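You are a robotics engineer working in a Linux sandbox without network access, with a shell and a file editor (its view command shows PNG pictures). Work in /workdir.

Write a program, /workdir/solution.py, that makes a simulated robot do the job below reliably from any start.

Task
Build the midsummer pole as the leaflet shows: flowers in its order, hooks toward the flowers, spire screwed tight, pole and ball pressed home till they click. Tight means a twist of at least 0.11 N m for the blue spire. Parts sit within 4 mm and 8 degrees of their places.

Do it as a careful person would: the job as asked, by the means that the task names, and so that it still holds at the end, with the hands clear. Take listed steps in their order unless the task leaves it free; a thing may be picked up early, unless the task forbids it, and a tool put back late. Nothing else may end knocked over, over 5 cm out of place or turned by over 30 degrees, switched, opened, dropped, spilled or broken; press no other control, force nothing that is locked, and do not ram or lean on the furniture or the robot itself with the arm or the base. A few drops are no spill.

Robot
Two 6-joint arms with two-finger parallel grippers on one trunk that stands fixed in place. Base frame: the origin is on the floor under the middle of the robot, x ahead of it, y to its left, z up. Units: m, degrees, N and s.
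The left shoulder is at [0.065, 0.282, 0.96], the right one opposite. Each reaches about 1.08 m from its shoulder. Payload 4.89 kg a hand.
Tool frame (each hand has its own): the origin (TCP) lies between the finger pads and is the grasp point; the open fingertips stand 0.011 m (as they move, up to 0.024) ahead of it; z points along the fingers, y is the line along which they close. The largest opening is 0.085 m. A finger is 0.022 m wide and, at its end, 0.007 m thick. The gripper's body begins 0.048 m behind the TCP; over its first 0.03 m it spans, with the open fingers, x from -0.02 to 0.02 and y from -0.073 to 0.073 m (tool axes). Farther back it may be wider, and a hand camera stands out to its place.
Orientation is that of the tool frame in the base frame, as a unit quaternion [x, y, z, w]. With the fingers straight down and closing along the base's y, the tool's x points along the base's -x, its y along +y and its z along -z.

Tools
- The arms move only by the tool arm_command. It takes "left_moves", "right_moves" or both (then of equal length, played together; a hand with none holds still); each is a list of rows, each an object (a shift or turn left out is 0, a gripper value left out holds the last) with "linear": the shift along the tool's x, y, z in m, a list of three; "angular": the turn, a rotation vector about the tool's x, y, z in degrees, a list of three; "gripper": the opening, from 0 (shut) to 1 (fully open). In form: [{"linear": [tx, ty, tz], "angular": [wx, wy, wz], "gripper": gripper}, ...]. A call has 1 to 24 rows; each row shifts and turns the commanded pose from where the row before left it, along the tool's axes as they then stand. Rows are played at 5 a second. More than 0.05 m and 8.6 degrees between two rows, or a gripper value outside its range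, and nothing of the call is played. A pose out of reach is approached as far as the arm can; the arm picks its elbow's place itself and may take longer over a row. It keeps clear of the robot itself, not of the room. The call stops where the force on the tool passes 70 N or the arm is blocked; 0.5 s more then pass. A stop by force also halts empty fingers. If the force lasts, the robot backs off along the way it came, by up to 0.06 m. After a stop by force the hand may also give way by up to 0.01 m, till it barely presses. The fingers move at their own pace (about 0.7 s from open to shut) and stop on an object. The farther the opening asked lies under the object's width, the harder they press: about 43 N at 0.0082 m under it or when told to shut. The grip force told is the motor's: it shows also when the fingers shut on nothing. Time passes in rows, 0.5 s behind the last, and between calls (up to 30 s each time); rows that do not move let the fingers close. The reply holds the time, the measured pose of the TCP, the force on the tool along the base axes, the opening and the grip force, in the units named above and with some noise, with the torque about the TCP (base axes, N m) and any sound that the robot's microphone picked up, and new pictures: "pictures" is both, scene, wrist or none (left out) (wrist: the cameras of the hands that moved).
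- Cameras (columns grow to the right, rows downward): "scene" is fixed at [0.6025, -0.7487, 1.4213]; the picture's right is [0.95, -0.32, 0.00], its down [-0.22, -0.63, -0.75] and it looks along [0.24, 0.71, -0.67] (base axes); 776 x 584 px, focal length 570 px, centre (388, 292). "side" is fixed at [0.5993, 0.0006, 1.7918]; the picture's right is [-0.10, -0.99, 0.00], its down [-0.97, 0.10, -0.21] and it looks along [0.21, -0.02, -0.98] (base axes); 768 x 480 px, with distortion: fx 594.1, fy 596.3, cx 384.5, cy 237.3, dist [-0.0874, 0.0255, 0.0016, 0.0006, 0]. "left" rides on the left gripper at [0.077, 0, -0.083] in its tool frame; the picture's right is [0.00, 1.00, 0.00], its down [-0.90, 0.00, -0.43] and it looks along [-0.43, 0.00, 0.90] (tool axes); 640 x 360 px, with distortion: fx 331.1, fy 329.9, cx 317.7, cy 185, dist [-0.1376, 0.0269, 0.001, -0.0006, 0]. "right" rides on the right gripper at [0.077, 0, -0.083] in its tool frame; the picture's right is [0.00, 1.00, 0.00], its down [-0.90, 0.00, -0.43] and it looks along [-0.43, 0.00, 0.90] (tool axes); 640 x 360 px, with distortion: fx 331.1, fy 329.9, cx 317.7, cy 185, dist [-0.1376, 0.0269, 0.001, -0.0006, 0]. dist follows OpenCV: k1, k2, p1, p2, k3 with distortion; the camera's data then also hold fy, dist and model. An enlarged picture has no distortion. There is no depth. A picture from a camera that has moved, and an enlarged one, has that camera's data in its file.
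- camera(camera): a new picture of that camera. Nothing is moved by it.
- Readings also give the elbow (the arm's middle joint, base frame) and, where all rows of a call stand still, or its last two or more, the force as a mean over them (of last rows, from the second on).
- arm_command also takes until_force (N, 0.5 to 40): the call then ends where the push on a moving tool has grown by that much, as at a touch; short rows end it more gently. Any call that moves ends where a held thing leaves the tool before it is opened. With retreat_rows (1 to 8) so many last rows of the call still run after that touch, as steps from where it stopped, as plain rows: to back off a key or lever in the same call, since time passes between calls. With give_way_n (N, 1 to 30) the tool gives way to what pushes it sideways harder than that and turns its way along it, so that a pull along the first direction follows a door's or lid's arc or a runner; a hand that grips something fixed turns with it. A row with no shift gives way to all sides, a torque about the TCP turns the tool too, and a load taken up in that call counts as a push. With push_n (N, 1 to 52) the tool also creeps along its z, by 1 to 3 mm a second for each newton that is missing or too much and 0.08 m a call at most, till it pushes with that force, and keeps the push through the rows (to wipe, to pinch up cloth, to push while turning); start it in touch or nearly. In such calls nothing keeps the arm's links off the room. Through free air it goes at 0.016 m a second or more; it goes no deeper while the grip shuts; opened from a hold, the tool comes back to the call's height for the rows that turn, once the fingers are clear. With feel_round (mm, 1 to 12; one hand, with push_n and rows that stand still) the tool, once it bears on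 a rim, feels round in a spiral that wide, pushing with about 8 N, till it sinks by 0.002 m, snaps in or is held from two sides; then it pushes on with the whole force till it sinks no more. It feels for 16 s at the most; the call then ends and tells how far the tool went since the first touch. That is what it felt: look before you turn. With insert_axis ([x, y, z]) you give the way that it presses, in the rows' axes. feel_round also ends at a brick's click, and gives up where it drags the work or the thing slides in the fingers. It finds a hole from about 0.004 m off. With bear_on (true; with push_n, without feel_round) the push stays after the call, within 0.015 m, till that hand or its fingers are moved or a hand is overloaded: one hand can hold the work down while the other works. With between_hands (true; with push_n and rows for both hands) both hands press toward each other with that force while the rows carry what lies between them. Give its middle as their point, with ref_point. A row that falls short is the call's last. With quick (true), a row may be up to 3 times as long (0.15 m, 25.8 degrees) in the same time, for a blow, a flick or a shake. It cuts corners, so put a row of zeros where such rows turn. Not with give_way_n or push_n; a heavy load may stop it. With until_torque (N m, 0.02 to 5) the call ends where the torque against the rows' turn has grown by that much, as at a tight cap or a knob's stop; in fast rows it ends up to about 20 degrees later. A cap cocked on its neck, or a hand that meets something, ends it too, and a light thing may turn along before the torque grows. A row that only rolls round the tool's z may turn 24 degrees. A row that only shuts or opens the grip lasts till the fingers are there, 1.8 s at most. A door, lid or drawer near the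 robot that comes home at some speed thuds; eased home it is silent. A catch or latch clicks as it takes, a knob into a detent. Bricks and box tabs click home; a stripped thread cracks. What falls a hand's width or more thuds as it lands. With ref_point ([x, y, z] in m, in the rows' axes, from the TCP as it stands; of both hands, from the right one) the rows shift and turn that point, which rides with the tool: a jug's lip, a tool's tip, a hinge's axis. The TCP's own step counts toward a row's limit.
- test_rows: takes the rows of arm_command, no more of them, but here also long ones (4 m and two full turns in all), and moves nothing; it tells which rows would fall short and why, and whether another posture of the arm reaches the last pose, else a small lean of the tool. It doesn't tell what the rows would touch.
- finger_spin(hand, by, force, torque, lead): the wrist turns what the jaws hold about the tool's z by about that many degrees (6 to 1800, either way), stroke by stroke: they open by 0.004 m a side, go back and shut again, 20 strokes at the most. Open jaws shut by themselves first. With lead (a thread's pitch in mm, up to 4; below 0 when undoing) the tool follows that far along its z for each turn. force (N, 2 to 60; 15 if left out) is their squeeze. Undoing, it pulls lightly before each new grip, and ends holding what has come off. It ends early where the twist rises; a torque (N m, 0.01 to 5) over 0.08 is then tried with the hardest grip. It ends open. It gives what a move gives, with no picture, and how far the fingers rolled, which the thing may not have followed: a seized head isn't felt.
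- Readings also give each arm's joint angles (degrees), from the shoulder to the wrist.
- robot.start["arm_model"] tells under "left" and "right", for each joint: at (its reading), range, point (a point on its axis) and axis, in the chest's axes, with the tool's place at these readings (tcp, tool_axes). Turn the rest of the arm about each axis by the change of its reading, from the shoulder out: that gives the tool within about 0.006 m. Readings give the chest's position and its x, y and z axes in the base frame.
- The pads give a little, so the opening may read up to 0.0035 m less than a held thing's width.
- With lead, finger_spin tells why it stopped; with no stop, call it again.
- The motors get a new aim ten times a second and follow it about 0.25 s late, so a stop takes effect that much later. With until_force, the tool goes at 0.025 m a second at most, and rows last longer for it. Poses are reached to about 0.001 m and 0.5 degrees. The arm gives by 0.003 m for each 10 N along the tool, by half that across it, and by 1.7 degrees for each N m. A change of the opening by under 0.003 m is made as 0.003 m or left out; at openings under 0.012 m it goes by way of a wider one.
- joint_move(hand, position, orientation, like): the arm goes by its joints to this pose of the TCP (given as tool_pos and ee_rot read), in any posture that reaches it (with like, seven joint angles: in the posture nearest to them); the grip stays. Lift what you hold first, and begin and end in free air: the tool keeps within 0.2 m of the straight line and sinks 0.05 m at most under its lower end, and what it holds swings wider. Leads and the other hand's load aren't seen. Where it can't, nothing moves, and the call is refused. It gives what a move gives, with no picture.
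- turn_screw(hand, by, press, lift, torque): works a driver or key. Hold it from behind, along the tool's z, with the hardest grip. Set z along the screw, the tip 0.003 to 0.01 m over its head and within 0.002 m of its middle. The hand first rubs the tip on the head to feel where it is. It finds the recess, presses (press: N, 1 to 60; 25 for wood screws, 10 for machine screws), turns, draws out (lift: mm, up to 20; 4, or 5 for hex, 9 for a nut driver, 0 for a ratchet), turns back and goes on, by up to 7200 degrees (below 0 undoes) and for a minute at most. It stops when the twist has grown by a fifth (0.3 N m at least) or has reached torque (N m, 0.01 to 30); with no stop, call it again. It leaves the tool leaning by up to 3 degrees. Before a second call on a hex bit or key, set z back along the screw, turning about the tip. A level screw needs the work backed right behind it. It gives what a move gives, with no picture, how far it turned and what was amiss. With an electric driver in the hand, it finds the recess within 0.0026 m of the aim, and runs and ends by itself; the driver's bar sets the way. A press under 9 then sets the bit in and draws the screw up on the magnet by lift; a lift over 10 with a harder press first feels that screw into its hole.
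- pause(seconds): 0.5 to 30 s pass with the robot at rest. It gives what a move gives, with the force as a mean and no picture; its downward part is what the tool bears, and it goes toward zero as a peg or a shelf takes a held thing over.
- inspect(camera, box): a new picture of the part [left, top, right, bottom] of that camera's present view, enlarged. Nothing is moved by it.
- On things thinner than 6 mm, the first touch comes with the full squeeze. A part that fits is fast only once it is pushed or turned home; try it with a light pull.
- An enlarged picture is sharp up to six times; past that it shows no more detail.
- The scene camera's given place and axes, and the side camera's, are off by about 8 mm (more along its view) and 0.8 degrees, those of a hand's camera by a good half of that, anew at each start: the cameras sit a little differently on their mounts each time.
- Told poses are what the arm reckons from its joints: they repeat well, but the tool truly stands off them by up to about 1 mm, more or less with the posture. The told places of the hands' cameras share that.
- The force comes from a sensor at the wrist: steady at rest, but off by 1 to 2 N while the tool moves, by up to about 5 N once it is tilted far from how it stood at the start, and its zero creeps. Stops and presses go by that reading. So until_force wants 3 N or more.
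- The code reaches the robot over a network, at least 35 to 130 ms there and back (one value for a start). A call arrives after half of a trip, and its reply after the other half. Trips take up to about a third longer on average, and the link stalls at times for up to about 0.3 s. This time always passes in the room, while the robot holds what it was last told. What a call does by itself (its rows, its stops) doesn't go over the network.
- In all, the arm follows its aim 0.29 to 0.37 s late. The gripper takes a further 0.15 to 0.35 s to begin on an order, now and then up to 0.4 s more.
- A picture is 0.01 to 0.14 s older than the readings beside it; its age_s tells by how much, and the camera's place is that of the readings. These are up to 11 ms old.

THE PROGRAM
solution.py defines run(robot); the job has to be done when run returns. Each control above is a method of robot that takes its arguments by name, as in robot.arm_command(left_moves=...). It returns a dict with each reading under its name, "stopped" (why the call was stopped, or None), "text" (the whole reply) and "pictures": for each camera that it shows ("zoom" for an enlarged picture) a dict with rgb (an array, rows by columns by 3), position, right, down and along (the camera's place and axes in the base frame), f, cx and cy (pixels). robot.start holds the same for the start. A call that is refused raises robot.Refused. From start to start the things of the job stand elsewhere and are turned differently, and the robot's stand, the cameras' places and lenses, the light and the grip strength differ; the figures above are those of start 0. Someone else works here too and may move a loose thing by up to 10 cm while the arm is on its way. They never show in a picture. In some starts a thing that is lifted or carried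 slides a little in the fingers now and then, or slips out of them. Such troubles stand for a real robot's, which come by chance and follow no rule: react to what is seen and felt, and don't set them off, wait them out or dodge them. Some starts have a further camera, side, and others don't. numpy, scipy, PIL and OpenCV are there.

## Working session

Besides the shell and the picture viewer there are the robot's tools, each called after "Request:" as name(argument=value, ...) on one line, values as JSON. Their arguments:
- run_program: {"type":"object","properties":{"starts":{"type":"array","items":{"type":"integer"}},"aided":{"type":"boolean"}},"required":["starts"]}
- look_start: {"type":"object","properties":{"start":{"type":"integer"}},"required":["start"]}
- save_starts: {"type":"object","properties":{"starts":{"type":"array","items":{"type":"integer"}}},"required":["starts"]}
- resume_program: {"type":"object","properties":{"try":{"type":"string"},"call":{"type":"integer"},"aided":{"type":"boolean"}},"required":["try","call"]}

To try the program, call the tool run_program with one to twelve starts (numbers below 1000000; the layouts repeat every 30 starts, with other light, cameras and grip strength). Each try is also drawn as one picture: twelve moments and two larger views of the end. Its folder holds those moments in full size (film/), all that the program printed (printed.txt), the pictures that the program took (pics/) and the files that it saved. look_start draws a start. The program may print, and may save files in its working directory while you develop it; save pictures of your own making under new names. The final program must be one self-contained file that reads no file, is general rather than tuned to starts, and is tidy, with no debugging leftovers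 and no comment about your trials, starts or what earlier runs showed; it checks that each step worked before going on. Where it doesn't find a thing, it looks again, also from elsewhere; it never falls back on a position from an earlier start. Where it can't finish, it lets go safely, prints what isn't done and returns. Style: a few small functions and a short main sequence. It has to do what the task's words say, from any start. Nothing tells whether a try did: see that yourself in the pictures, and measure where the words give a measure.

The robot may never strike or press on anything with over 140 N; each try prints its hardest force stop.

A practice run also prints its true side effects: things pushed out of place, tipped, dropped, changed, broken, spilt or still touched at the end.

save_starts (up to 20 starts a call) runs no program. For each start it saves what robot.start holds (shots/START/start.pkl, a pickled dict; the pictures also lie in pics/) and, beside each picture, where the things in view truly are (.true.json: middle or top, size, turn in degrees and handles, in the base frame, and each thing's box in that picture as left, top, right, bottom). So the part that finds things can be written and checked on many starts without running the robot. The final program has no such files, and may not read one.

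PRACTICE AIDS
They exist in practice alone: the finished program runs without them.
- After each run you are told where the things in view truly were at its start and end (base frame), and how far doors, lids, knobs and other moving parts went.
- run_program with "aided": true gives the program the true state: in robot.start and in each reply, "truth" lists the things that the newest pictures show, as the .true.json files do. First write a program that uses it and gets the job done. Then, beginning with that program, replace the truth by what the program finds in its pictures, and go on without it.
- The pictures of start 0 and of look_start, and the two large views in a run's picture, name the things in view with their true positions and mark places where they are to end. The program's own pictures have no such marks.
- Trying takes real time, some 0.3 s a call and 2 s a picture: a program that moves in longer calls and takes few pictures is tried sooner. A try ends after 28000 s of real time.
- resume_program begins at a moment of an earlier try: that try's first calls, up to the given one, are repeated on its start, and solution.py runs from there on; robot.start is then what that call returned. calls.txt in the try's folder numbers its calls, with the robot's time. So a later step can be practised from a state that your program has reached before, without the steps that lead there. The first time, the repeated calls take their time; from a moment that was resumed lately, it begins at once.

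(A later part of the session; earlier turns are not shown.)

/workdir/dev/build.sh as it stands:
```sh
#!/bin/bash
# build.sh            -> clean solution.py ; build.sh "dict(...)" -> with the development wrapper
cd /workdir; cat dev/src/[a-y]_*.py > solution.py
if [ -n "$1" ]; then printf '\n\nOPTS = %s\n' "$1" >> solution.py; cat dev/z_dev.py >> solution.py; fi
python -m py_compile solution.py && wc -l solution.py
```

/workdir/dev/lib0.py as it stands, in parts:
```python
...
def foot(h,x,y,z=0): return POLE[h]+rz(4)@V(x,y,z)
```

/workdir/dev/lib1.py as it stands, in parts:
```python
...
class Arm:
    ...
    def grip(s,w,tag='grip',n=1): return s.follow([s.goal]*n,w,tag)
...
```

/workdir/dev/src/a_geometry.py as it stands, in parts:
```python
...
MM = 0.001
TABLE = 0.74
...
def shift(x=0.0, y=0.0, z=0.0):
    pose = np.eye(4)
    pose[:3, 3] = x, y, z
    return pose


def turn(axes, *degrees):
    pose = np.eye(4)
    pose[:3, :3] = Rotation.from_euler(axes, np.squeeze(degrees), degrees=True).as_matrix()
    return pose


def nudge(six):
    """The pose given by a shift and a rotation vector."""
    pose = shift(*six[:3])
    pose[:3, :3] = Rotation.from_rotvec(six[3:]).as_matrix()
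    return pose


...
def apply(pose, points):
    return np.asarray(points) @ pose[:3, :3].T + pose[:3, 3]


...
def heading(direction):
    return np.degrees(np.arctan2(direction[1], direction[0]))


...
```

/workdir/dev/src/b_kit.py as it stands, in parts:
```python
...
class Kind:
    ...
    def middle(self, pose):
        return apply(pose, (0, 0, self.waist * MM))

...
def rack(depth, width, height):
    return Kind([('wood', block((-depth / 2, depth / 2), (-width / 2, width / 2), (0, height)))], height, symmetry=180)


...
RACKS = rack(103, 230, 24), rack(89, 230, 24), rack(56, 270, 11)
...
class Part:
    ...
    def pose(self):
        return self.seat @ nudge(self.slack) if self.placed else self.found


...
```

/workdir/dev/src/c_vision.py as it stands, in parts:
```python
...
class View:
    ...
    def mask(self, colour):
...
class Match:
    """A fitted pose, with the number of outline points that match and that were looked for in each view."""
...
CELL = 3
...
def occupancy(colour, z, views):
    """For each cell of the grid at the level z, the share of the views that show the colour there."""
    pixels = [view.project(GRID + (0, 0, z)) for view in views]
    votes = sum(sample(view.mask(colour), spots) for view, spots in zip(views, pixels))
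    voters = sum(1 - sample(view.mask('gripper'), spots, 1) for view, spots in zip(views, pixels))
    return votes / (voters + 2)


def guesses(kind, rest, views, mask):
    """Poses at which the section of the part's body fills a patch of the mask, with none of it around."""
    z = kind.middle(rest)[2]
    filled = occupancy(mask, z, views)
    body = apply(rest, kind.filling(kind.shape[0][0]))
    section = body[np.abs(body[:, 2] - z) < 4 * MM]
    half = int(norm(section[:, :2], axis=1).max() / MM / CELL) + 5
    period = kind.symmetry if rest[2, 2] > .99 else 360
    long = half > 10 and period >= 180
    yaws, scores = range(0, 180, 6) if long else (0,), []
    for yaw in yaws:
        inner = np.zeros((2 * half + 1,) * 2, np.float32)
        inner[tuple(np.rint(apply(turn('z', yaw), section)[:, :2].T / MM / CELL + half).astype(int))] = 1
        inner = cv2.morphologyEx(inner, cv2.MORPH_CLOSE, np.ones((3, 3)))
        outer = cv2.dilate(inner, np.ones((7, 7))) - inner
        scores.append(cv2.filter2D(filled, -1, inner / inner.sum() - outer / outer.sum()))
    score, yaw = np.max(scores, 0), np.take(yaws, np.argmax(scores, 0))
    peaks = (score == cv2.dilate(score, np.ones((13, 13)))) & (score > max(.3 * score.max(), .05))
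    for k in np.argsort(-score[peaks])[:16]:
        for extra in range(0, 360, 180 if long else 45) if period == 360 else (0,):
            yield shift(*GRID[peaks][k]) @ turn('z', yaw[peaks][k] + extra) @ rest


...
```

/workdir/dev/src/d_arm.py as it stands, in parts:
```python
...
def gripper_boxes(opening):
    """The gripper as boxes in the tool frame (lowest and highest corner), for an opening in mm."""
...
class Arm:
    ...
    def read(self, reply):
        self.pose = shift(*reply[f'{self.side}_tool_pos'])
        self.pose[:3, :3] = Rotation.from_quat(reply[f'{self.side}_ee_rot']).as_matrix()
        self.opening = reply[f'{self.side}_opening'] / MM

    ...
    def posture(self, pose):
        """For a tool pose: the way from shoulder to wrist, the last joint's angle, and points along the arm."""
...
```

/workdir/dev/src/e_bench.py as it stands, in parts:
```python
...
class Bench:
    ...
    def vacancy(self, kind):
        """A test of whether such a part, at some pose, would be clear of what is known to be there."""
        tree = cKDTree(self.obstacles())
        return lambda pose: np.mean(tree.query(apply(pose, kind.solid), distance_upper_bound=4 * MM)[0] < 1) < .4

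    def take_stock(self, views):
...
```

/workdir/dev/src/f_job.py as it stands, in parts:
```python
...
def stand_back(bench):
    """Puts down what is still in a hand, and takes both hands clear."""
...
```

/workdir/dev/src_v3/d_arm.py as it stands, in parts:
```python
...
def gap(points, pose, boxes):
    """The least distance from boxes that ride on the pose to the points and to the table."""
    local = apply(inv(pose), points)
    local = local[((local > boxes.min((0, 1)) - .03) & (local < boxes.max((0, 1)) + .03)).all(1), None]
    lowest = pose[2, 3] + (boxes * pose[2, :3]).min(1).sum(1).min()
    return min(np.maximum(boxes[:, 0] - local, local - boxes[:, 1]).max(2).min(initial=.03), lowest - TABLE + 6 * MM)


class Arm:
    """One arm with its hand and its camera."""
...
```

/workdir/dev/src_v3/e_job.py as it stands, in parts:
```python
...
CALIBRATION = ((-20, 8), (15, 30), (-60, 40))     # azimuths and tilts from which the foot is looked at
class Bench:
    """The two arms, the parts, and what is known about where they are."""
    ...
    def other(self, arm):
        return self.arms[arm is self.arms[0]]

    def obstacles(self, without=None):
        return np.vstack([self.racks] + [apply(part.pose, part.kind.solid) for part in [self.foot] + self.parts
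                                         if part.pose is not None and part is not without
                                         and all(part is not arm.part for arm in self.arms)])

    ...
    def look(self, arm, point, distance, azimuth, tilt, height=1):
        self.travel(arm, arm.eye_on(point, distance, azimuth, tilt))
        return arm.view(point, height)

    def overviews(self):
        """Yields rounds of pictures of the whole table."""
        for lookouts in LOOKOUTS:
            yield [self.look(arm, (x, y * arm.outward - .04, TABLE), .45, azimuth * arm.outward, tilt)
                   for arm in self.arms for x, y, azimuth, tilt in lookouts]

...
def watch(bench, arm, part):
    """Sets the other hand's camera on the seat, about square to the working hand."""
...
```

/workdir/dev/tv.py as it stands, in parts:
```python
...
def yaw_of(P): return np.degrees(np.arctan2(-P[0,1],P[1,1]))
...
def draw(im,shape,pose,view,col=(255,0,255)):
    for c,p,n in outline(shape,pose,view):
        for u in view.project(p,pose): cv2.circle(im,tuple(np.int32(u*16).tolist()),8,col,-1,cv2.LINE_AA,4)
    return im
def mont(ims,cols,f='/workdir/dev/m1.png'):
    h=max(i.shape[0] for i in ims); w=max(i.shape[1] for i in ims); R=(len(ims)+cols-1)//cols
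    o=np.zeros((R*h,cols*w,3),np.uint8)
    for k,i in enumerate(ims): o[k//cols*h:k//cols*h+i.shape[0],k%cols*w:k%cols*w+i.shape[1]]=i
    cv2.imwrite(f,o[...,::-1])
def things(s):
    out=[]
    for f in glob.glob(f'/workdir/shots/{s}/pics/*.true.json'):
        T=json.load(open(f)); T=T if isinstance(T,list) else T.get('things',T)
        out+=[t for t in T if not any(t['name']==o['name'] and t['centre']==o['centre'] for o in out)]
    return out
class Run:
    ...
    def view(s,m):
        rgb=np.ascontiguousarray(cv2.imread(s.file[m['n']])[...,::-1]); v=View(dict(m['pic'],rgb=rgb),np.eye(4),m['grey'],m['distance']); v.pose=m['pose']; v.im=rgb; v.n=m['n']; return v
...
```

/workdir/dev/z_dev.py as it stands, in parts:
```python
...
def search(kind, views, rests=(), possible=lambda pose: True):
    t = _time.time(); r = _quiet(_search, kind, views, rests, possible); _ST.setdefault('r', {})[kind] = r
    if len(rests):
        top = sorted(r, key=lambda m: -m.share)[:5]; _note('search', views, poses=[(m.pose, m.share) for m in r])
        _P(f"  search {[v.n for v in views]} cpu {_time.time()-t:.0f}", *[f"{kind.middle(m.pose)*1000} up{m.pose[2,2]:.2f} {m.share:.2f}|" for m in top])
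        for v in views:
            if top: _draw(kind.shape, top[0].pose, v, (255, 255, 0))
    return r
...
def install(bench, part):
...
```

```bash
cd /workdir/dev; cat > fake.py <<'EOF'
# kinematic dry run: no pictures, parts known exactly.  args: run dirs (state file) or shot numbers
exec(open('/workdir/dev/tv.py').read())
def layout(s):
    T=things(s); out={}; P=lambda t,z,x=0:shift(*t['centre'][:2],z)@turn('z',t['yaw']+90)@shift(x)
    S=pickle.load(open(f'/workdir/shots/{s}/start.pkl','rb'))
    w={'large':[],'small':[]}; racks=[None]*3; fl=[]
    for t in T:
        n=t['name']
        if 'flower' in n: out[n]=P(t,.746); fl.append(out[n])
        elif 'wreath' in n: w[n.split()[0]].append(P(t,.746))
        elif 'crossbar' in n: out[n.split()[0]+' bar']=P(t,.74,.015)
        elif 'sleeve' in n: out['sleeve']=P(t,.74)
        elif 'foot' in n: out['foot']=P(t,.74,.02)
        elif 'birch' in n: B=P(t,.746); out['left birch']=B; out['right birch']=B@shift(0,-.075); out['pole']=B@shift(0,-.155); racks[1]=B@shift(0,-.08,-.006)
    for k in w:
        for side,p in zip(('left','right'),w[k]): out[f'{k} {side} wreath']=p
    out['spire']=shift(.69,-.07,.74); out['ball']=shift(.70,.02,.74)
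    return S,out,racks
def from_run(name):
    d=f'/workdir/runs/{name}'; S=pickle.load(open(sorted(glob.glob(d+'/state*.pkl'))[0],'rb'))
    racks=S['racks'] if isinstance(S['racks'],list) else pickle.load(open(d+'/racks.pkl','rb'))
    return pickle.load(open(d+'/start.pkl','rb')),{k:v[0] for k,v in S['parts'].items()},racks
class Fake:
    class Refused(Exception): pass
    def __init__(s,S): s.start=S; s.r={k:v for k,v in S.items() if k.startswith(('left_','right_'))}; s.t=0; s.tw=0; s.bad=set()
    def arm_command(s,**k):
        h='left' if 'left_moves' in k else 'right'; arm=B.arms[h=='right']; P=arm.pose; s.t+=.6
        for r in k[h+'_moves']:
            assert norm(r['linear'])<=.05 and norm(r['angular'])<=8.6,r
            P=P@nudge(np.r_[r['linear'],np.radians(r['angular'])]); s.t+=max(.2,norm(r['linear'])/.025*('until_force' in k))
            if 'gripper' in r: s.r[h+'_opening']=r['gripper']*.085 or arm.grip.width*MM; s.t+=.5
            st,roll,pts=arm.posture(P); o=B.other(arm); d=norm(pts[:,None]-o.posture(o.pose)[2],axis=2).min()
            if st>.812: s.bad.add(f'reach {h} {CUR.name}')
            if abs(roll)>172: s.bad.add(f'roll {h} {CUR.name}')
            if d<.16: s.bad.add(f'arms {h} {CUR.name}')
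            g=gap(B.obstacles(without=CUR),P,gripper_boxes(round(s.r[h+'_opening']/MM))); s.g=min(s.g,g)
        s.r[h+'_tool_pos']=P[:3,3]; s.r[h+'_ee_rot']=Rotation.from_matrix(P[:3,:3]).as_quat()
        if 'until_torque' in k:
            s.tw+=1
            if s.tw>3: s.r[h+'_tool_pos']=arm.pose[:3,3]; s.r[h+'_ee_rot']=Rotation.from_matrix(arm.pose[:3,:3]).as_quat(); return dict(s.r,stopped='x',text='')
        return dict(s.r,stopped=None,text='heard: snap'*(k.get('until_force',0)>17))
Arm.view=lambda *a:None
fit_resting=lambda k,g,v:Match(g,np.array([99]),np.array([99]))
measure=lambda b,a,p:(watch(b,a,p),a.pose@inv(a.hold) if a.part else p.seat)[1]
def desc(P): z=P[:3,2]; return '%.0f/%.0f%s'%(heading(z),np.degrees(np.arccos(np.clip(-z[2],-1,1))),'^'*int(P[2,0]>0))
_pick=pick
def pick(b,p):
    r=_pick(b,p); LOG.append(f"{p.name[:7]}:{r.arm.side[0]} c{r.cost:.0f} {desc(p.pose@r.take)}>{desc((p.seat if r.stopover is None else r.stopover)@r.hold)}"+('' if r.stopover is None else f' via {r.stopover[:2,3].round(2)} yaw{yaw_of(r.stopover):.0f} up{r.stopover[2,2]:.0f}')); return r
def setup(s):
    global B,R,CUR,LOG
    S,out,racks=from_run(s) if '_' in s else layout(int(s)); R=Fake(S); B=Bench(R); LOG=[]; CUR=B.foot; R.g=1
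    for v in B.overviews(): pass
    for arm in B.arms:
        for az,t in CALIBRATION: B.look(arm,apply(out['foot'],(-.02,0,.024)),.32,az,t)
    for r,x in zip(B.racks,racks): r.found=x
    for p in [B.foot]+B.parts: p.found=out.get(p.name)
if __name__=='__main__':
  for s in sys.argv[1:]:
    t0=time.time(); setup(s)
    for CUR in B.parts:
        if CUR.found is None: continue
        R.g=1
        try: install(B,CUR); LOG[-1]+=f' g{R.g*1000:.0f}'
        except Mishap as e: LOG.append(f'!!{e}'); CUR.placed=True
    stand_back(B)
    print(s,f'sim {R.t:.0f} cpu {time.time()-t0:.0f}',R.bad,' | '.join(LOG),flush=True)
EOF
export OMP_NUM_THREADS=1; (timeout 500 python t12.py 025_start8 025_start12 025_start16 025_start9 > /tmp/a.txt 2>&1 &) ; timeout 500 python fake.py 0 7 3; sleep 30; cat /tmp/a.txt
```

```text
0 sim 675 cpu 12 set() white f:l c4 -10/30>4/30 g12 | blue fl:l c4 -25/30>-71/30 g6 | yellow :l c3 -25/30>-71/30 g6 | pink fl:l c4 -25/30>-71/30 g6 | red flo:l c4 -25/30>-71/30 g6 | purple :l c3 -25/30>-71/30 g6 | orange :l c4 -10/30>-56/30 g3 | left bi:r c2 4/35>19/35 g14 | right b:r c2 4/35>4/35 g7 | pole:r c1 4/46>4/46 g23 | long ba:r c9 89/55^>94/55^ g5 | sleeve:r c1 -3/35>19/35 g5 | short b:r c12 88/55^>94/55^ g4 | spire:r c5 15/33>4/33 g2 | ball:r c5 30/35>19/35 g2 | large l:l c10 -14/42>4/40 g1 | large r:l c6 3/46>4/46 g1 | small l:l c7 3/52>4/52 g2 | small r:l c7 3/52>4/52 g2
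7 sim 721 cpu 13 set() white f:l c3 -1/30>-30/30 g11 | blue fl:l c3 29/30>-60/30 g6 | yellow :l c2 29/30>-60/30 g6 | pink fl:l c4 -31/30>-60/30 g6 | red flo:l c3 -31/30>-60/30 g6 | purple :l c3 29/30>-60/30 g6 | orange :l c3 29/30>-60/30 g6 | left bi:r c2 -1/35>30/35 g14 | right b:r c2 -1/35>15/35 g7 | pole:r c1 -1/46>15/46 g23 | long ba:l c18 -84/45^>-75/45^ g5 | sleeve:r c1 -8/35>15/35 g6 | short b:r c23 78/45^>120/45^ via [ 0.8  -0.32] yaw30 up1 | short b:l c14 -60/45^>-75/45^ g-1000 | spire:r c5 15/33>15/33 g2 | ball:l c5 -15/35>-15/35 g1 | large l:l c10 -10/42>15/40 g1 | large r:l c7 7/40>15/40 g1 | small l:l c7 7/52>15/52 g2 | small r:l c7 7/52>15/52 g2
3 sim 678 cpu 11 set() white f:l c4 -5/30>-10/30 g11 | blue fl:l c3 -5/30>-70/30 g6 | yellow :l c3 -5/30>-70/30 g6 | pink fl:l c4 -5/30>-70/30 g6 | red flo:l c4 -5/30>-70/30 g6 | purple :l c3 -5/30>-70/30 g6 | orange :l c3 -5/30>-70/30 g6 | left bi:r c4 10/35>20/35 g14 | right b:r c3 10/35>5/35 g7 | pole:r c2 10/46>5/46 g22 | long ba:r c5 88/45^>95/45^ g5 | sleeve:r c2 5/35>20/35 g5 | short b:r c5 100/45^>95/45^ g5 | spire:r c5 15/33>5/33 g2 | ball:l c5 -15/35>-25/35 g1 | large l:l c9 -23/42>5/40 g1 | large r:l c3 -6/40>5/40 g1 | small l:l c6 -6/52>5/52 g2 | small r:l c7 -6/52>5/52 g2
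025_start8 cpu 20 differs [] racks [[872.0, 237.0], [925.0, -339.0], [695.0, 283.0]]
025_start12 cpu 18 differs [] racks [[874.0, 290.0], None, [715.0, 279.0]]
025_start16 cpu 20 differs [] racks [[911.0, 251.0], [954.0, -354.0], [764.0, 305.0]]
```

```bash
cd /workdir/dev; cat > t13.py <<'EOF'
exec(open('/workdir/dev/tv.py').read())
class FR:
    def __init__(s,S): s.start=S
for name in sys.argv[1:]:
    R=Run(name); d=R.dir; B=Bench(FR(pickle.load(open(d+'/start.pkl','rb')))); f=sorted(glob.glob(d+'/state*.pkl'))
    S=pickle.load(open(f[0],'rb')); B.foot.found=S['parts']['foot'][0]; rs=[q for q in R.rec if q['what'] in('search','stock')]
    V=[R.view(m) for m in rs[0]['views']]; ims=[v.im.copy() for v in V]; o=[]
    for K in RACKS:
        L=sorted(search(K,V,possible=B.vacancy(K)),key=lambda m:-m.share)[:3]
        o.append(' '.join(f'{(m.pose[:2,3]*1000).round()}{yaw_of(m.pose):.0f}:{m.share:.2f}' for m in L))
        for im,v in zip(ims,V): draw(im,K.shape,L[0].pose,v)
    print(name,' || '.join(o),flush=True)
    if name==sys.argv[1]: mont([i[::-1,::-1] for i in ims],2)
EOF
export OMP_NUM_THREADS=1; timeout 550 python t13.py 025_start12 025_start8 025_start10 025_start11 025_start13 025_start15 025_start18 025_start19 024_start3 024_start4
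```

```text
025_start12 [874. 290.]9:0.78 [1128. -314.]94:0.37 [1047. -255.]3:0.35 || [867. 289.]9:0.63 [1129. -321.]94:0.36 [926. 369.]99:0.32 || [715. 279.]163:0.76 [1039. -273.]3:0.46 [848. 305.]9:0.41
025_start8 [872. 237.]170:0.71 [868. 215.]170:0.48 [ 918. -339.]-1:0.45 || [ 925. -339.]-1:0.80 [865. 238.]170:0.54 [ 925. -303.]-1:0.45 || [695. 283.]177:0.73 [ 908. -359.]-0:0.42 [852. 261.]170:0.39
025_start10 [913. 233.]13:0.81 [921. 200.]13:0.46 [ 953. -358.]20:0.43 || [ 959. -356.]20:0.77 [906. 231.]13:0.62 [919. 234.]13:0.45 || [748. 301.]4:0.83 [ 951. -380.]20:0.42 [886. 244.]13:0.38
025_start11 [915. 256.]16:0.77 [924. 227.]16:0.44 [1130. -307.]93:0.38 || [909. 254.]16:0.58 [922. 258.]16:0.45 [723. 233.]174:0.37 || [709. 254.]174:0.71 [1040. -245.]2:0.42 [888. 266.]16:0.35
025_start13 [920. 276.]151:0.76 [ 951. -368.]6:0.44 [1021. -296.]96:0.34 || [ 958. -367.]6:0.77 [914. 280.]151:0.54 [ 954. -326.]6:0.43 || [702. 218.]12:0.67 [909. 305.]151:0.37 [ 943. -382.]6:0.35
025_start15 [927. 261.]163:0.78 [917. 230.]163:0.45 [1018. -272.]23:0.39 || [920. 264.]163:0.55 [1117. -308.]112:0.27 [1019. -272.]22:0.25 || [729. 255.]176:0.77 [1010. -278.]23:0.33 [900. 255.]163:0.31
025_start18 [903. 278.]165:0.75 [898. 257.]165:0.44 [ 951. -353.]155:0.36 || [896. 280.]165:0.58 [694. 274.]5:0.32 [891. 259.]165:0.31 || [679. 260.]5:0.72 [886. 303.]165:0.41 [ 950. -332.]155:0.40
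025_start19 [862. 226.]0:0.71 [ 968. -361.]5:0.44 [863. 201.]0:0.42 || [ 976. -361.]5:0.77 [855. 226.]0:0.56 [926. 297.]90:0.27 || [728. 291.]175:0.67 [839. 210.]0:0.34 [ 958. -348.]5:0.33
024_start3 [894. 249.]10:0.74 [898. 221.]10:0.48 [1026. -236.]11:0.46 || [1031. -235.]10:0.89 [886. 248.]10:0.65 [892. 216.]10:0.40 || [753. 272.]173:0.83 [1018. -258.]10:0.59 [1018. -259.]10:0.59
024_start4 [965. 250.]174:0.69 [961. 214.]174:0.45 [1036.  306.]84:0.39 || [960. 250.]174:0.51 [972. 249.]174:0.40 [1038.  313.]84:0.40 || [779. 267.]176:0.74 [945. 266.]174:0.40 [999. 226.]174:0.34
```

View /workdir/dev/m1.png

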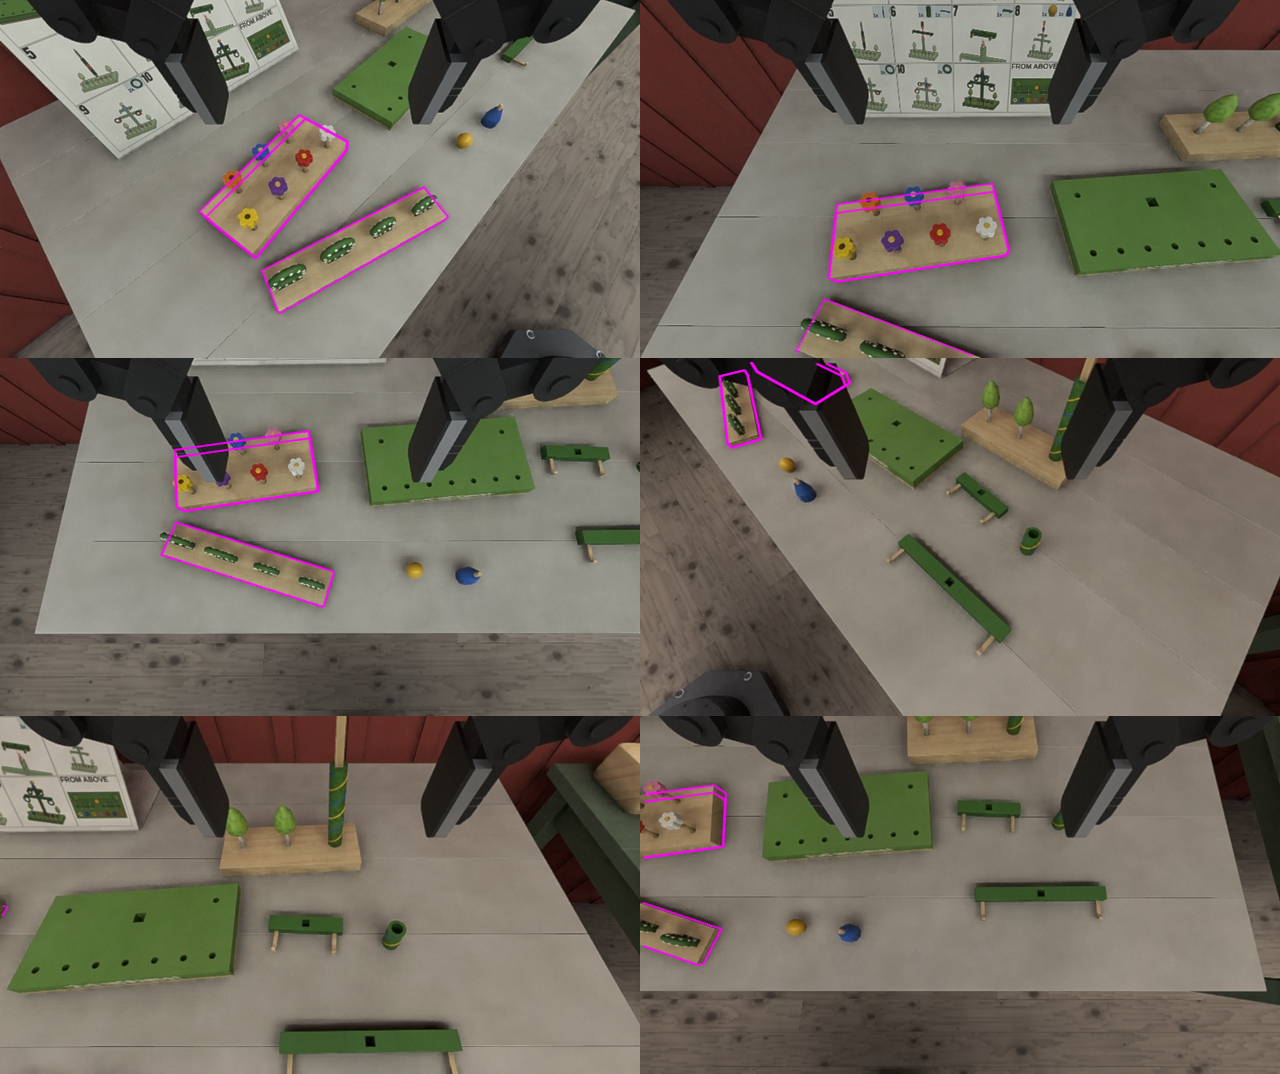

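```bash
cd /workdir/dev; cat > t14.py <<'EOF'
exec(open('/workdir/dev/tv.py').read())
ims=[]
for name in sys.argv[1:]:
    R=Run(name); rs=[q for q in R.rec if q['what'] in('search','stock')]
    V=[R.view(m) for m in rs[0]['views']]
    v=V[4]; ims+= [v.im[::-1,::-1], np.uint8(np.dstack([v.mask('wood')*255,v.saturation*400,v.mask('gripper')*255]).clip(0,255))[::-1,::-1]]
    o=occupancy('wood',TABLE+.024,V); ims.append(cv2.resize(np.uint8(np.dstack([o*255]*3))[::-1,::-1],(640,320)))
    K=RACKS[1]; print(name,v.grey,[(g[:2,3]*1000).round().tolist() for g in guesses(K,K.supplied,V,'wood')])
mont(ims,3)
EOF
python t14.py 025_start12 025_start11 025_start18
```

```text
025_start12 [131.14 121.01 108.82] [[1032.0, -256.0], [1032.0, -217.0], [858.0, 287.0], [717.0, 293.0], [711.0, 245.0], [813.0, 362.0], [906.0, 293.0], [912.0, 191.0], [909.0, 362.0], [906.0, 362.0], [912.0, 362.0], [1107.0, -319.0]]
025_start11 [129.31 125.89 115.96] [[1035.0, -247.0], [1035.0, -211.0], [711.0, 269.0], [717.0, 236.0], [894.0, 251.0], [906.0, 218.0], [942.0, 233.0], [924.0, 260.0], [891.0, 152.0], [981.0, 182.0], [1095.0, -178.0], [1092.0, -178.0], [1098.0, -178.0], [909.0, 332.0], [885.0, 323.0], [936.0, 341.0]]
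025_start18 [164.6  148.38 126.65] [[939.0, -349.0], [954.0, -304.0], [684.0, 227.0], [684.0, 272.0], [888.0, 281.0], [882.0, 257.0], [933.0, 269.0]]
```

View /workdir/dev/m1.png

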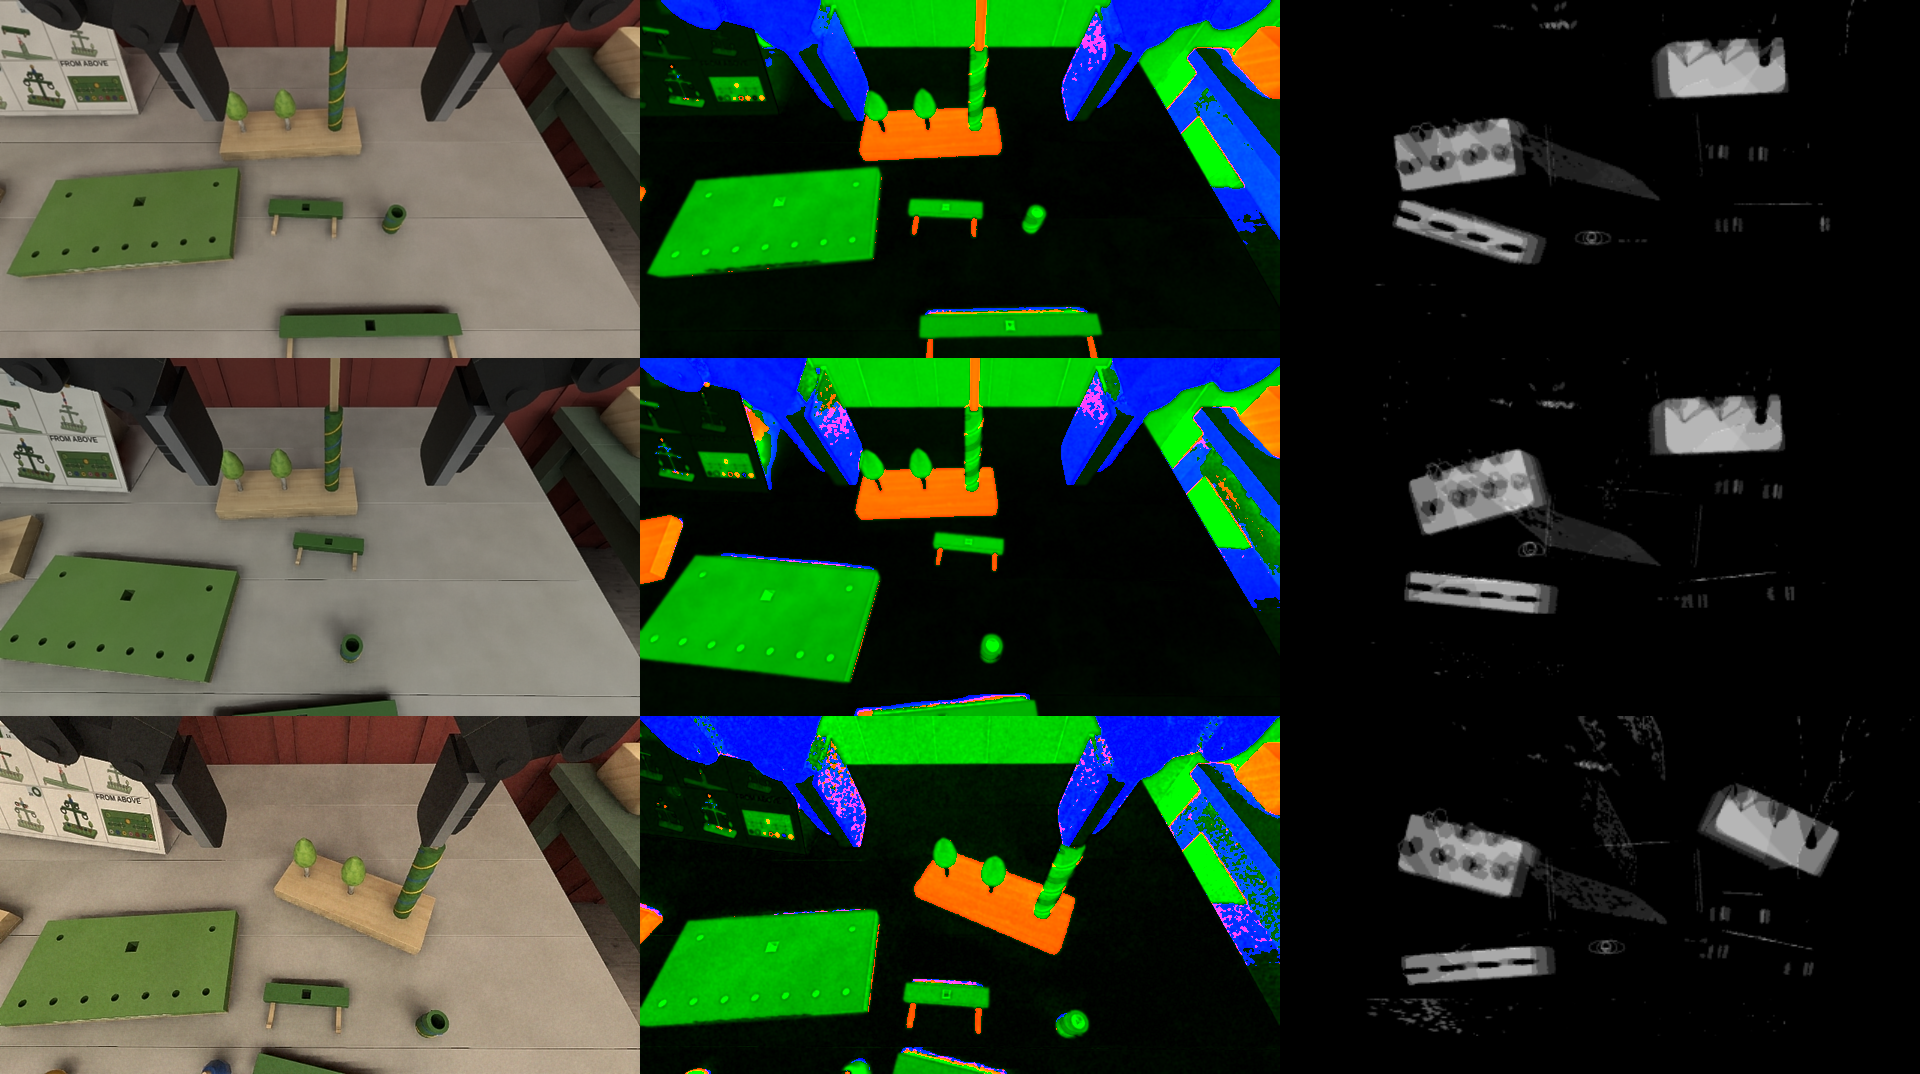

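```bash
cd /workdir/dev; sed -i "s/(0, height)))\], height, symmetry=180)/(0, height)))], height \/ 2, symmetry=180)/" src/b_kit.py; grep -n "height / 2" src/b_kit.py; export OMP_NUM_THREADS=1; (timeout 550 python t13.py 025_start15 025_start18 025_start19 024_start3 024_start4 024_start5 024_start6 025_start9 | cut -c1-300 > /tmp/a.txt &);  timeout 550 python t13.py 025_start12 025_start8 025_start10 025_start11 025_start13 025_start14 025_start16 025_start17; sleep 5; cat /tmp/a.txt
```

```text
132:    return Kind([('wood', block((-depth / 2, depth / 2), (-width / 2, width / 2), (0, height)))], height / 2, symmetry=180)
025_start12 [874. 290.]9:0.78 [1121. -186.]94:0.39 [1128. -314.]94:0.37 || [1054. -254.]3:0.85 [867. 289.]9:0.63 [1120. -179.]94:0.36 || [715. 279.]163:0.76 [1038. -264.]3:0.43 [853. 271.]9:0.37
025_start8 [872. 237.]170:0.71 [ 932. -339.]-0:0.54 [719. 260.]177:0.36 || [ 925. -339.]-1:0.80 [865. 238.]170:0.54 [ 996. -269.]89:0.31 || [695. 283.]177:0.73 [ 908. -359.]-0:0.42 [ 908. -359.]-0:0.42
025_start10 [913. 233.]13:0.81 [ 966. -353.]20:0.51 [989. 186.]103:0.37 || [ 959. -356.]20:0.76 [906. 231.]13:0.62 [764. 321.]4:0.37 || [748. 301.]4:0.83 [894. 210.]13:0.35 [ 940. -350.]20:0.34
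025_start11 [916. 256.]16:0.77 [1064. -247.]2:0.69 [1125. -180.]93:0.38 || [1056. -247.]3:0.85 [909. 254.]16:0.58 [1124. -173.]93:0.36 || [709. 254.]174:0.71 [1041. -256.]2:0.42 [888. 266.]16:0.35
025_start13 [920. 276.]151:0.76 [ 964. -358.]6:0.29 [944. 190.]61:0.28 || [ 958. -367.]6:0.77 [914. 280.]151:0.54 [930. 270.]151:0.28 || [702. 218.]12:0.67 [ 944. -388.]6:0.41 [909. 305.]151:0.37
025_start14 [923. 257.]4:0.80 [ 952. -314.]13:0.53 [778. 302.]17:0.33 || [ 945. -315.]13:0.81 [916. 257.]3:0.61 [930. 258.]4:0.46 || [760. 276.]17:0.73 [ 934. -339.]13:0.44 [898. 276.]3:0.40
025_start16 [911. 251.]12:0.81 [ 961. -354.]-2:0.58 [1026. -292.]88:0.39 || [ 954. -354.]-2:0.78 [904. 250.]11:0.61 [780. 324.]1:0.36 || [764. 305.]1:0.83 [ 937. -373.]-2:0.44 [ 937. -373.]-2:0.44
025_start17 [912. 223.]175:0.80 [ 962. -357.]170:0.57 [802. 286.]-178:0.39 || [ 954. -356.]170:0.80 [905. 224.]175:0.60 [ 963. -309.]170:0.41 || [778. 265.]3:0.75 [ 935. -372.]170:0.44 [891. 245.]175:0.42
025_start15 [927. 261.]163:0.78 [1031. -267.]23:0.57 [1066. -184.]112:0.35 || [1025. -270.]22:0.75 [915. 248.]163:0.31 [966. 175.]73:0.29 || [729. 255.]176:0.77 [1017. -295.]23:0.44 [910. 286.]163:0.39
025_start18 [ 964. -359.]155:0.57 [900. 264.]165:0.46 [1048. -328.]65:0.39 || [ 957. -355.]155:0.76 [896. 280.]165:0.58 [ 979. -309.]155:0.44 || [679. 260.]5:0.72 [886. 303.]165:0.41 [ 950. -332.]155:0.39
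025_start19 [862. 226.]0:0.71 [ 983. -360.]5:0.59 [1041. -291.]95:0.39 || [ 976. -361.]5:0.78 [855. 226.]0:0.56 [1040. -284.]95:0.37 || [728. 291.]175:0.67 [839. 228.]0:0.32 [ 958. -348.]5:0.32
024_start3 [894. 249.]10:0.75 [1038. -234.]10:0.66 [ 952. -185.]100:0.41 || [1031. -235.]10:0.90 [886. 248.]10:0.65 [896. 194.]10:0.39 || [753. 272.]173:0.83 [1018. -259.]10:0.59 [1018. -259.]10:0.59
024_start4 [965. 250.]174:0.69 [1036.  306.]84:0.39 [803. 258.]-4:0.36 || [972. 249.]174:0.40 [796. 258.]176:0.38 [757. 288.]176:0.35 || [780. 267.]176:0.74 [945. 266.]174:0.40 [999. 226.]174:0.35
024_start5 [893. 273.]3:0.77 [1001. -331.]20:0.69 [894. 238.]2:0.42 || [ 994. -333.]20:0.74 [ 994. -333.]20:0.73 [886. 273.]3:0.67 || [724. 242.]171:0.87 [870. 252.]3:0.47 [870. 252.]3:0.47
024_start6 [873. 237.]2:0.77 [ 959. -396.]-178:0.72 [1021. -330.]92:0.54 || [ 952. -396.]2:0.85 [ 952. -396.]2:0.84 [ 952. -396.]2:0.84 || [685. 228.]12:0.58 [850. 216.]2:0.44 [850. 216.]2:0.44
025_start9 [909. 282.]7:0.81 [ 967. -334.]172:0.56 [659. 149.]166:0.06 || [ 960. -333.]172:0.78 [902. 281.]7:0.64 [1040. -273.]82:0.37 || [659. 167.]0:0.66 [ 946. -315.]172:0.37 [888. 264.]7:0.35
```

```bash
cd /workdir/dev; python - <<'EOF'
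s=open('src/c_vision.py').read()
s=s.replace("""    half = int(norm(section[:, :2], axis=1).max() / MM / CELL) + 5
""","""    radius = int(norm(section[:, :2], axis=1).max() / MM / CELL)
    margin = 3 + radius // 8
    half = radius + margin + 2
""").replace("long = half > 10 and period >= 180","long = radius > 5 and period >= 180").replace("cv2.dilate(inner, np.ones((7, 7))) - inner","cv2.dilate(inner, np.ones((2 * margin + 1,) * 2)) - inner")
open('src/c_vision.py','w').write(s)
EOF
export OMP_NUM_THREADS=1; (timeout 550 python t13.py 025_start15 025_start18 025_start19 024_start3 024_start5 024_start6 025_start9 025_start12| cut -c1-300 > /tmp/a.txt &);  timeout 550 python t13.py 024_start4  025_start8 025_start10 025_start11 025_start13 025_start14 025_start16 025_start17; sleep 8; cat /tmp/a.txt; python t14.py 024_start4
```

```text
024_start4 [965. 250.]174:0.69 [960. 206.]174:0.44 [1037.  306.]84:0.39 || [960. 250.]174:0.52 [919. 325.]84:0.25 [1008.  316.]84:0.20 || [779. 267.]176:0.74 [ 941. -381.]2:0.42 [945. 266.]174:0.40
025_start8 [872. 237.]170:0.72 [ 932. -339.]-0:0.54 [ 995. -402.]90:0.29 || [ 925. -339.]-1:0.80 [865. 238.]170:0.54 [ 995. -409.]90:0.28 || [695. 283.]177:0.73 [ 908. -359.]-0:0.42 [900. 217.]170:0.23
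025_start10 [913. 233.]13:0.81 [ 966. -353.]20:0.51 [771. 322.]4:0.36 || [ 959. -356.]20:0.77 [906. 231.]13:0.62 [991. 179.]103:0.36 || [748. 301.]4:0.83 [ 951. -380.]20:0.42 [886. 245.]13:0.40
025_start11 [915. 256.]16:0.77 [1064. -247.]2:0.69 [994. 212.]106:0.36 || [1056. -247.]3:0.85 [909. 254.]16:0.58 [723. 233.]174:0.37 || [709. 254.]174:0.71 [1041. -256.]2:0.42 [888. 266.]16:0.34
025_start13 [920. 276.]151:0.76 [ 965. -366.]6:0.53 [1021. -296.]96:0.35 || [ 958. -367.]6:0.77 [914. 280.]151:0.54 [706. 201.]22:0.07 || [702. 218.]12:0.67 [909. 305.]151:0.37 [ 940. -356.]6:0.32
025_start14 [923. 257.]4:0.80 [ 952. -314.]13:0.53 [990. 198.]93:0.35 || [ 945. -315.]13:0.82 [991. 191.]94:0.34 [923. 257.]8:0.33 || [760. 276.]17:0.73 [ 934. -339.]13:0.44 [898. 277.]3:0.41
025_start16 [911. 251.]12:0.81 [ 961. -354.]-2:0.58 [960. 326.]101:0.31 || [ 954. -354.]-2:0.78 [904. 250.]11:0.61 [781. 286.]1:0.45 || [764. 305.]1:0.83 [ 937. -373.]-2:0.44 [ 937. -373.]-2:0.44
025_start17 [912. 223.]175:0.80 [ 962. -357.]170:0.57 [970. 155.]85:0.32 || [ 954. -356.]170:0.80 [905. 224.]175:0.60 [970. 148.]85:0.31 || [778. 265.]3:0.75 [ 935. -372.]170:0.44 [888. 210.]-5:0.36
025_start15 [927. 261.]163:0.78 [1031. -267.]23:0.57 [1066. -184.]112:0.36 || [1025. -270.]22:0.75 [924. 261.]168:0.28 [1117. -308.]112:0.27 || [729. 255.]176:0.77 [1017. -295.]23:0.44 [910. 286.]163:0.39
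025_start18 [903. 278.]165:0.75 [ 964. -359.]155:0.57 [701. 282.]5:0.27 || [ 957. -355.]155:0.76 [896. 280.]165:0.57 [697. 242.]4:0.44 || [679. 260.]5:0.72 [ 935. -363.]155:0.41 [880. 282.]165:0.33
025_start19 [862. 226.]0:0.71 [ 983. -360.]5:0.60 [926. 290.]90:0.27 || [ 976. -361.]5:0.78 [855. 226.]0:0.56 [926. 297.]90:0.27 || [728. 291.]175:0.67 [839. 210.]0:0.34 [ 958. -348.]5:0.32
024_start3 [894. 249.]10:0.74 [1038. -234.]10:0.66 [728. 294.]-7:0.33 || [1031. -235.]10:0.90 [886. 248.]10:0.65 [735. 293.]173:0.37 || [753. 272.]173:0.83 [1018. -259.]10:0.59 [1018. -259.]10:0.59
024_start5 [893. 273.]3:0.78 [1001. -331.]20:0.69 [746. 229.]-9:0.38 || [ 994. -333.]20:0.73 [886. 273.]3:0.67 [953. 346.]93:0.32 || [724. 242.]171:0.87 [870. 252.]3:0.47 [870. 252.]3:0.47
024_start6 [873. 237.]2:0.77 [ 959. -396.]-178:0.72 [ 958. -343.]-178:0.32 || [ 950. -395.]-179:0.70 [866. 236.]2:0.68 [ 880. -331.]95:0.51 || [685. 228.]12:0.58 [850. 216.]2:0.44 [850. 216.]2:0.44
025_start9 [909. 282.]7:0.81 [ 967. -334.]172:0.56 [659. 151.]166:0.07 || [ 960. -333.]172:0.78 [902. 281.]7:0.64 [1040. -273.]82:0.37 || [659. 167.]0:0.66 [ 941. -350.]172:0.45 [888. 264.]7:0.35
025_start12 [874. 290.]9:0.78 [1061. -254.]3:0.69 [814. 355.]90:0.10 || [1054. -254.]3:0.85 [867. 289.]9:0.63 [1120. -179.]94:0.36 || [715. 279.]163:0.76 [1038. -264.]3:0.43 [848. 305.]9:0.41Traceback (most recent call last):
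  File "/workdir/dev/t14.py", line 6, in <module>
    v=V[4]; ims+= [v.im[::-1,::-1], np.uint8(np.dstack([v.mask('wood')*255,v.saturation*400,v.mask('gripper')*255]).clip(0,255))[::-1,::-1]]
      ~^^^
IndexError: list index out of range
```

View /workdir/dev/m1.png

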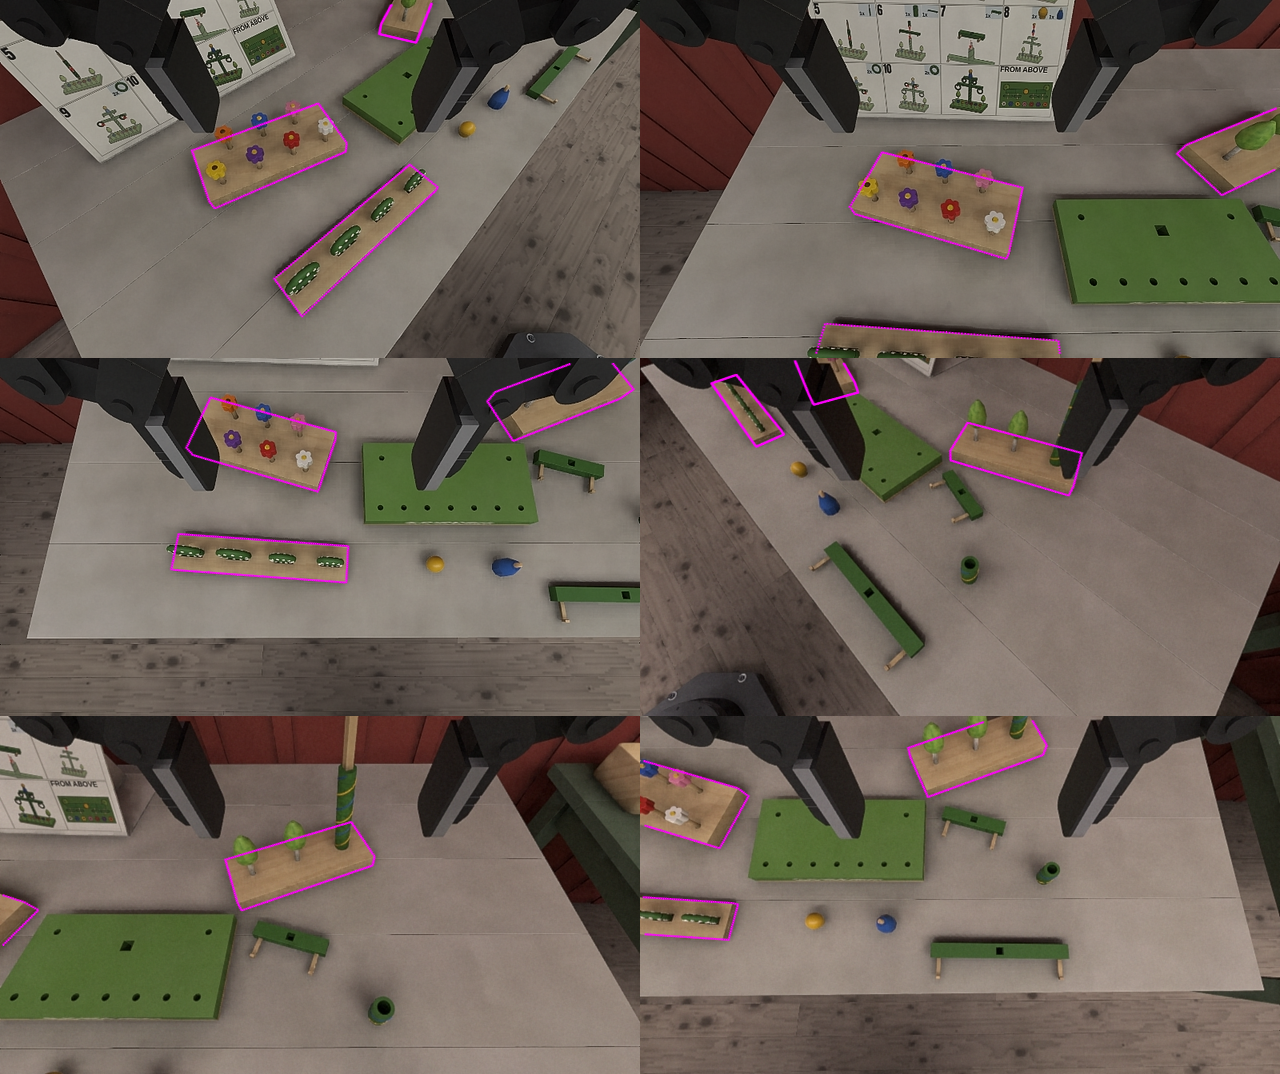

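```bash
cd /workdir/dev; python - <<'EOF'
s=open('src/e_bench.py').read()
s=s.replace('''        """A test of whether such a part, at some pose, would be clear of what is known to be there."""
        tree = cKDTree(self.obstacles())
        return lambda pose: np.mean(tree.query(apply(pose, kind.solid), distance_upper_bound=4 * MM)[0] < 1) < .4
''','''        """A test of whether such a part, at some pose, would rest on something without being in it."""
        tree = cKDTree(self.obstacles())

        def vacant(pose):
            body = apply(pose, kind.solid)
            below = (*kind.middle(pose)[:2], body[:, 2].min())
            borne = below[2] < TABLE + .012 or tree.query(below)[0] < 6 * MM
            return borne and np.mean(tree.query(body, distance_upper_bound=4 * MM)[0] < 1) < .4
        return vacant
''')
open('src/e_bench.py','w').write(s)
EOF
export OMP_NUM_THREADS=1; (timeout 550 python t12.py 025_start14 > /tmp/a.txt &);  timeout 550 python t12.py 025_start17; sleep 8; cat /tmp/a.txt
```

```text
025_start17 cpu 20 differs [] racks [[912.0, 223.0], [954.0, -356.0], [778.0, 265.0]]
 stock: False
 cpu 3 98
   [ 891.68 -257.97  750.61] [ 1.    0.06 -0.02] 0.79 True
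   [ 891.68 -257.97  750.61] [-1.   -0.06  0.02] 0.79 True
   [ 827.31 -129.94  774.06] [ 0.09  0.97 -0.25] 0.51 True
   [ 827.31 -129.94  774.06] [-0.09 -0.97  0.25] 0.51 True
   [826.16 -57.48 769.62] [-0.06  1.   -0.  ] 0.50 True
   [826.16 -57.48 769.62] [ 0.06 -1.    0.  ] 0.50 True
   [825.73 -57.64 770.67] [-0.05  1.   -0.02] 0.48 True
   [825.73 -57.64 770.67] [ 0.05 -1.    0.02] 0.48 True
 plan 18.820686615861213 right 23 37 [ 0.69  0.04 -0.72] None 0.05597424507141113
025_start14 cpu 19 differs [] racks [[923.0, 257.0], [945.0, -315.0], [760.0, 276.0]]
 stock: False
 cpu 3 98
   [ 887.9  -185.08  751.08] [-1.   -0.02  0.01] 0.64 True
   [ 887.9  -185.08  751.08] [ 1.    0.02 -0.01] 0.64 True
   [ 886.52 -186.21  753.74] [ 0.99 -0.03  0.15] 0.53 True
   [ 886.52 -186.21  753.74] [-0.99  0.03 -0.15] 0.53 True
   [813.56  52.95 769.67] [-0.11  0.99  0.01] 0.45 True
   [813.56  52.95 769.67] [ 0.11 -0.99 -0.01] 0.45 True
   [823.1  -76.29 775.34] [-0.07  1.   -0.01] 0.43 True
   [823.1  -76.29 775.34] [ 0.07 -1.    0.01] 0.43 True
 plan 40.214618895948846 right 46 60 [-0.01  0.   -1.  ] (array([ 0.68, -0.16,  0.75]), array([1., 0., 0.])) 0.503798246383667
```

```bash
cd /workdir/dev; export OMP_NUM_THREADS=1; timeout 500 python fake.py 025_start8 025_start12 025_start16 | tr '|' '\n' | grep -v "flow\|fl:\| f:\|^ [a-z]* :l"; ./build.sh "dict(go_on=1)"
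```

```text
 red flo:l c4 -25/30>-82/30 g6 
 left bi:r c2 0/35>23/35 g14 
 right b:r c2 -0/35>8/35 g7 
 pole:r c1 -10/46>23/46 g14 
 long ba:r c5 101/45^>83/45^ g5 
 sleeve:r c1 -15/35>8/35 g5 
 short b:r c20 101/35^>83/35^ g4 
 spire:r c5 15/33>53/33 g1 
 ball:r c4 15/35>8/35 g2 
 large l:l c13 -4/40>-7/40 g1 
 large r:l c2 -5/40>-7/40 g1 
 small l:l c8 -3/40>-7/40 g1 
 small r:l c9 -2/40>-7/40 g1
 red flo:l c3 -7/30>-70/30 g6 
 left bi:r c4 0/43>20/43 g17 
 right b:r c3 0/35>5/35 g9 
 pole:r c2 -14/46>35/46 g14 
 long ba:r c9 91/55^>95/55^ g5 
 sleeve:r c1 -15/35>20/35 g5 
 short b:r c10 87/55^>95/55^ g5 
 spire:r c5 15/33>5/33 g2 
 ball:l c5 -15/35>-25/35 g1 
 large l:l c12 -18/46>5/46 g1 
 large r:l c5 -18/46>5/46 g1 
 small l:l c9 -17/40>5/40 g1 
 small r:l c9 -17/40>5/40 g1
 red flo:l c4 -4/30>-73/30 g6 
 left bi:r c2 0/35>17/35 g14 
 right b:r c2 0/35>2/35 g5 
 pole:r c1 -10/46>2/46 g23 
 long ba:r c5 68/45^>92/45^ g5 
 sleeve:r c1 -15/35>17/35 g5 
 short b:r c20 92/35^>92/35^ g3 
 spire:r c5 15/33>2/33 g2 
 ball:l c4 -15/35>-28/35 g1 
 large l:l c11 -17/42>2/40 g1 
 large r:l c2 1/40>2/40 g1 
 small l:l c9 0/40>2/40 g1 
 small r:l c8 1/40>2/40 g1
1268 solution.py
```

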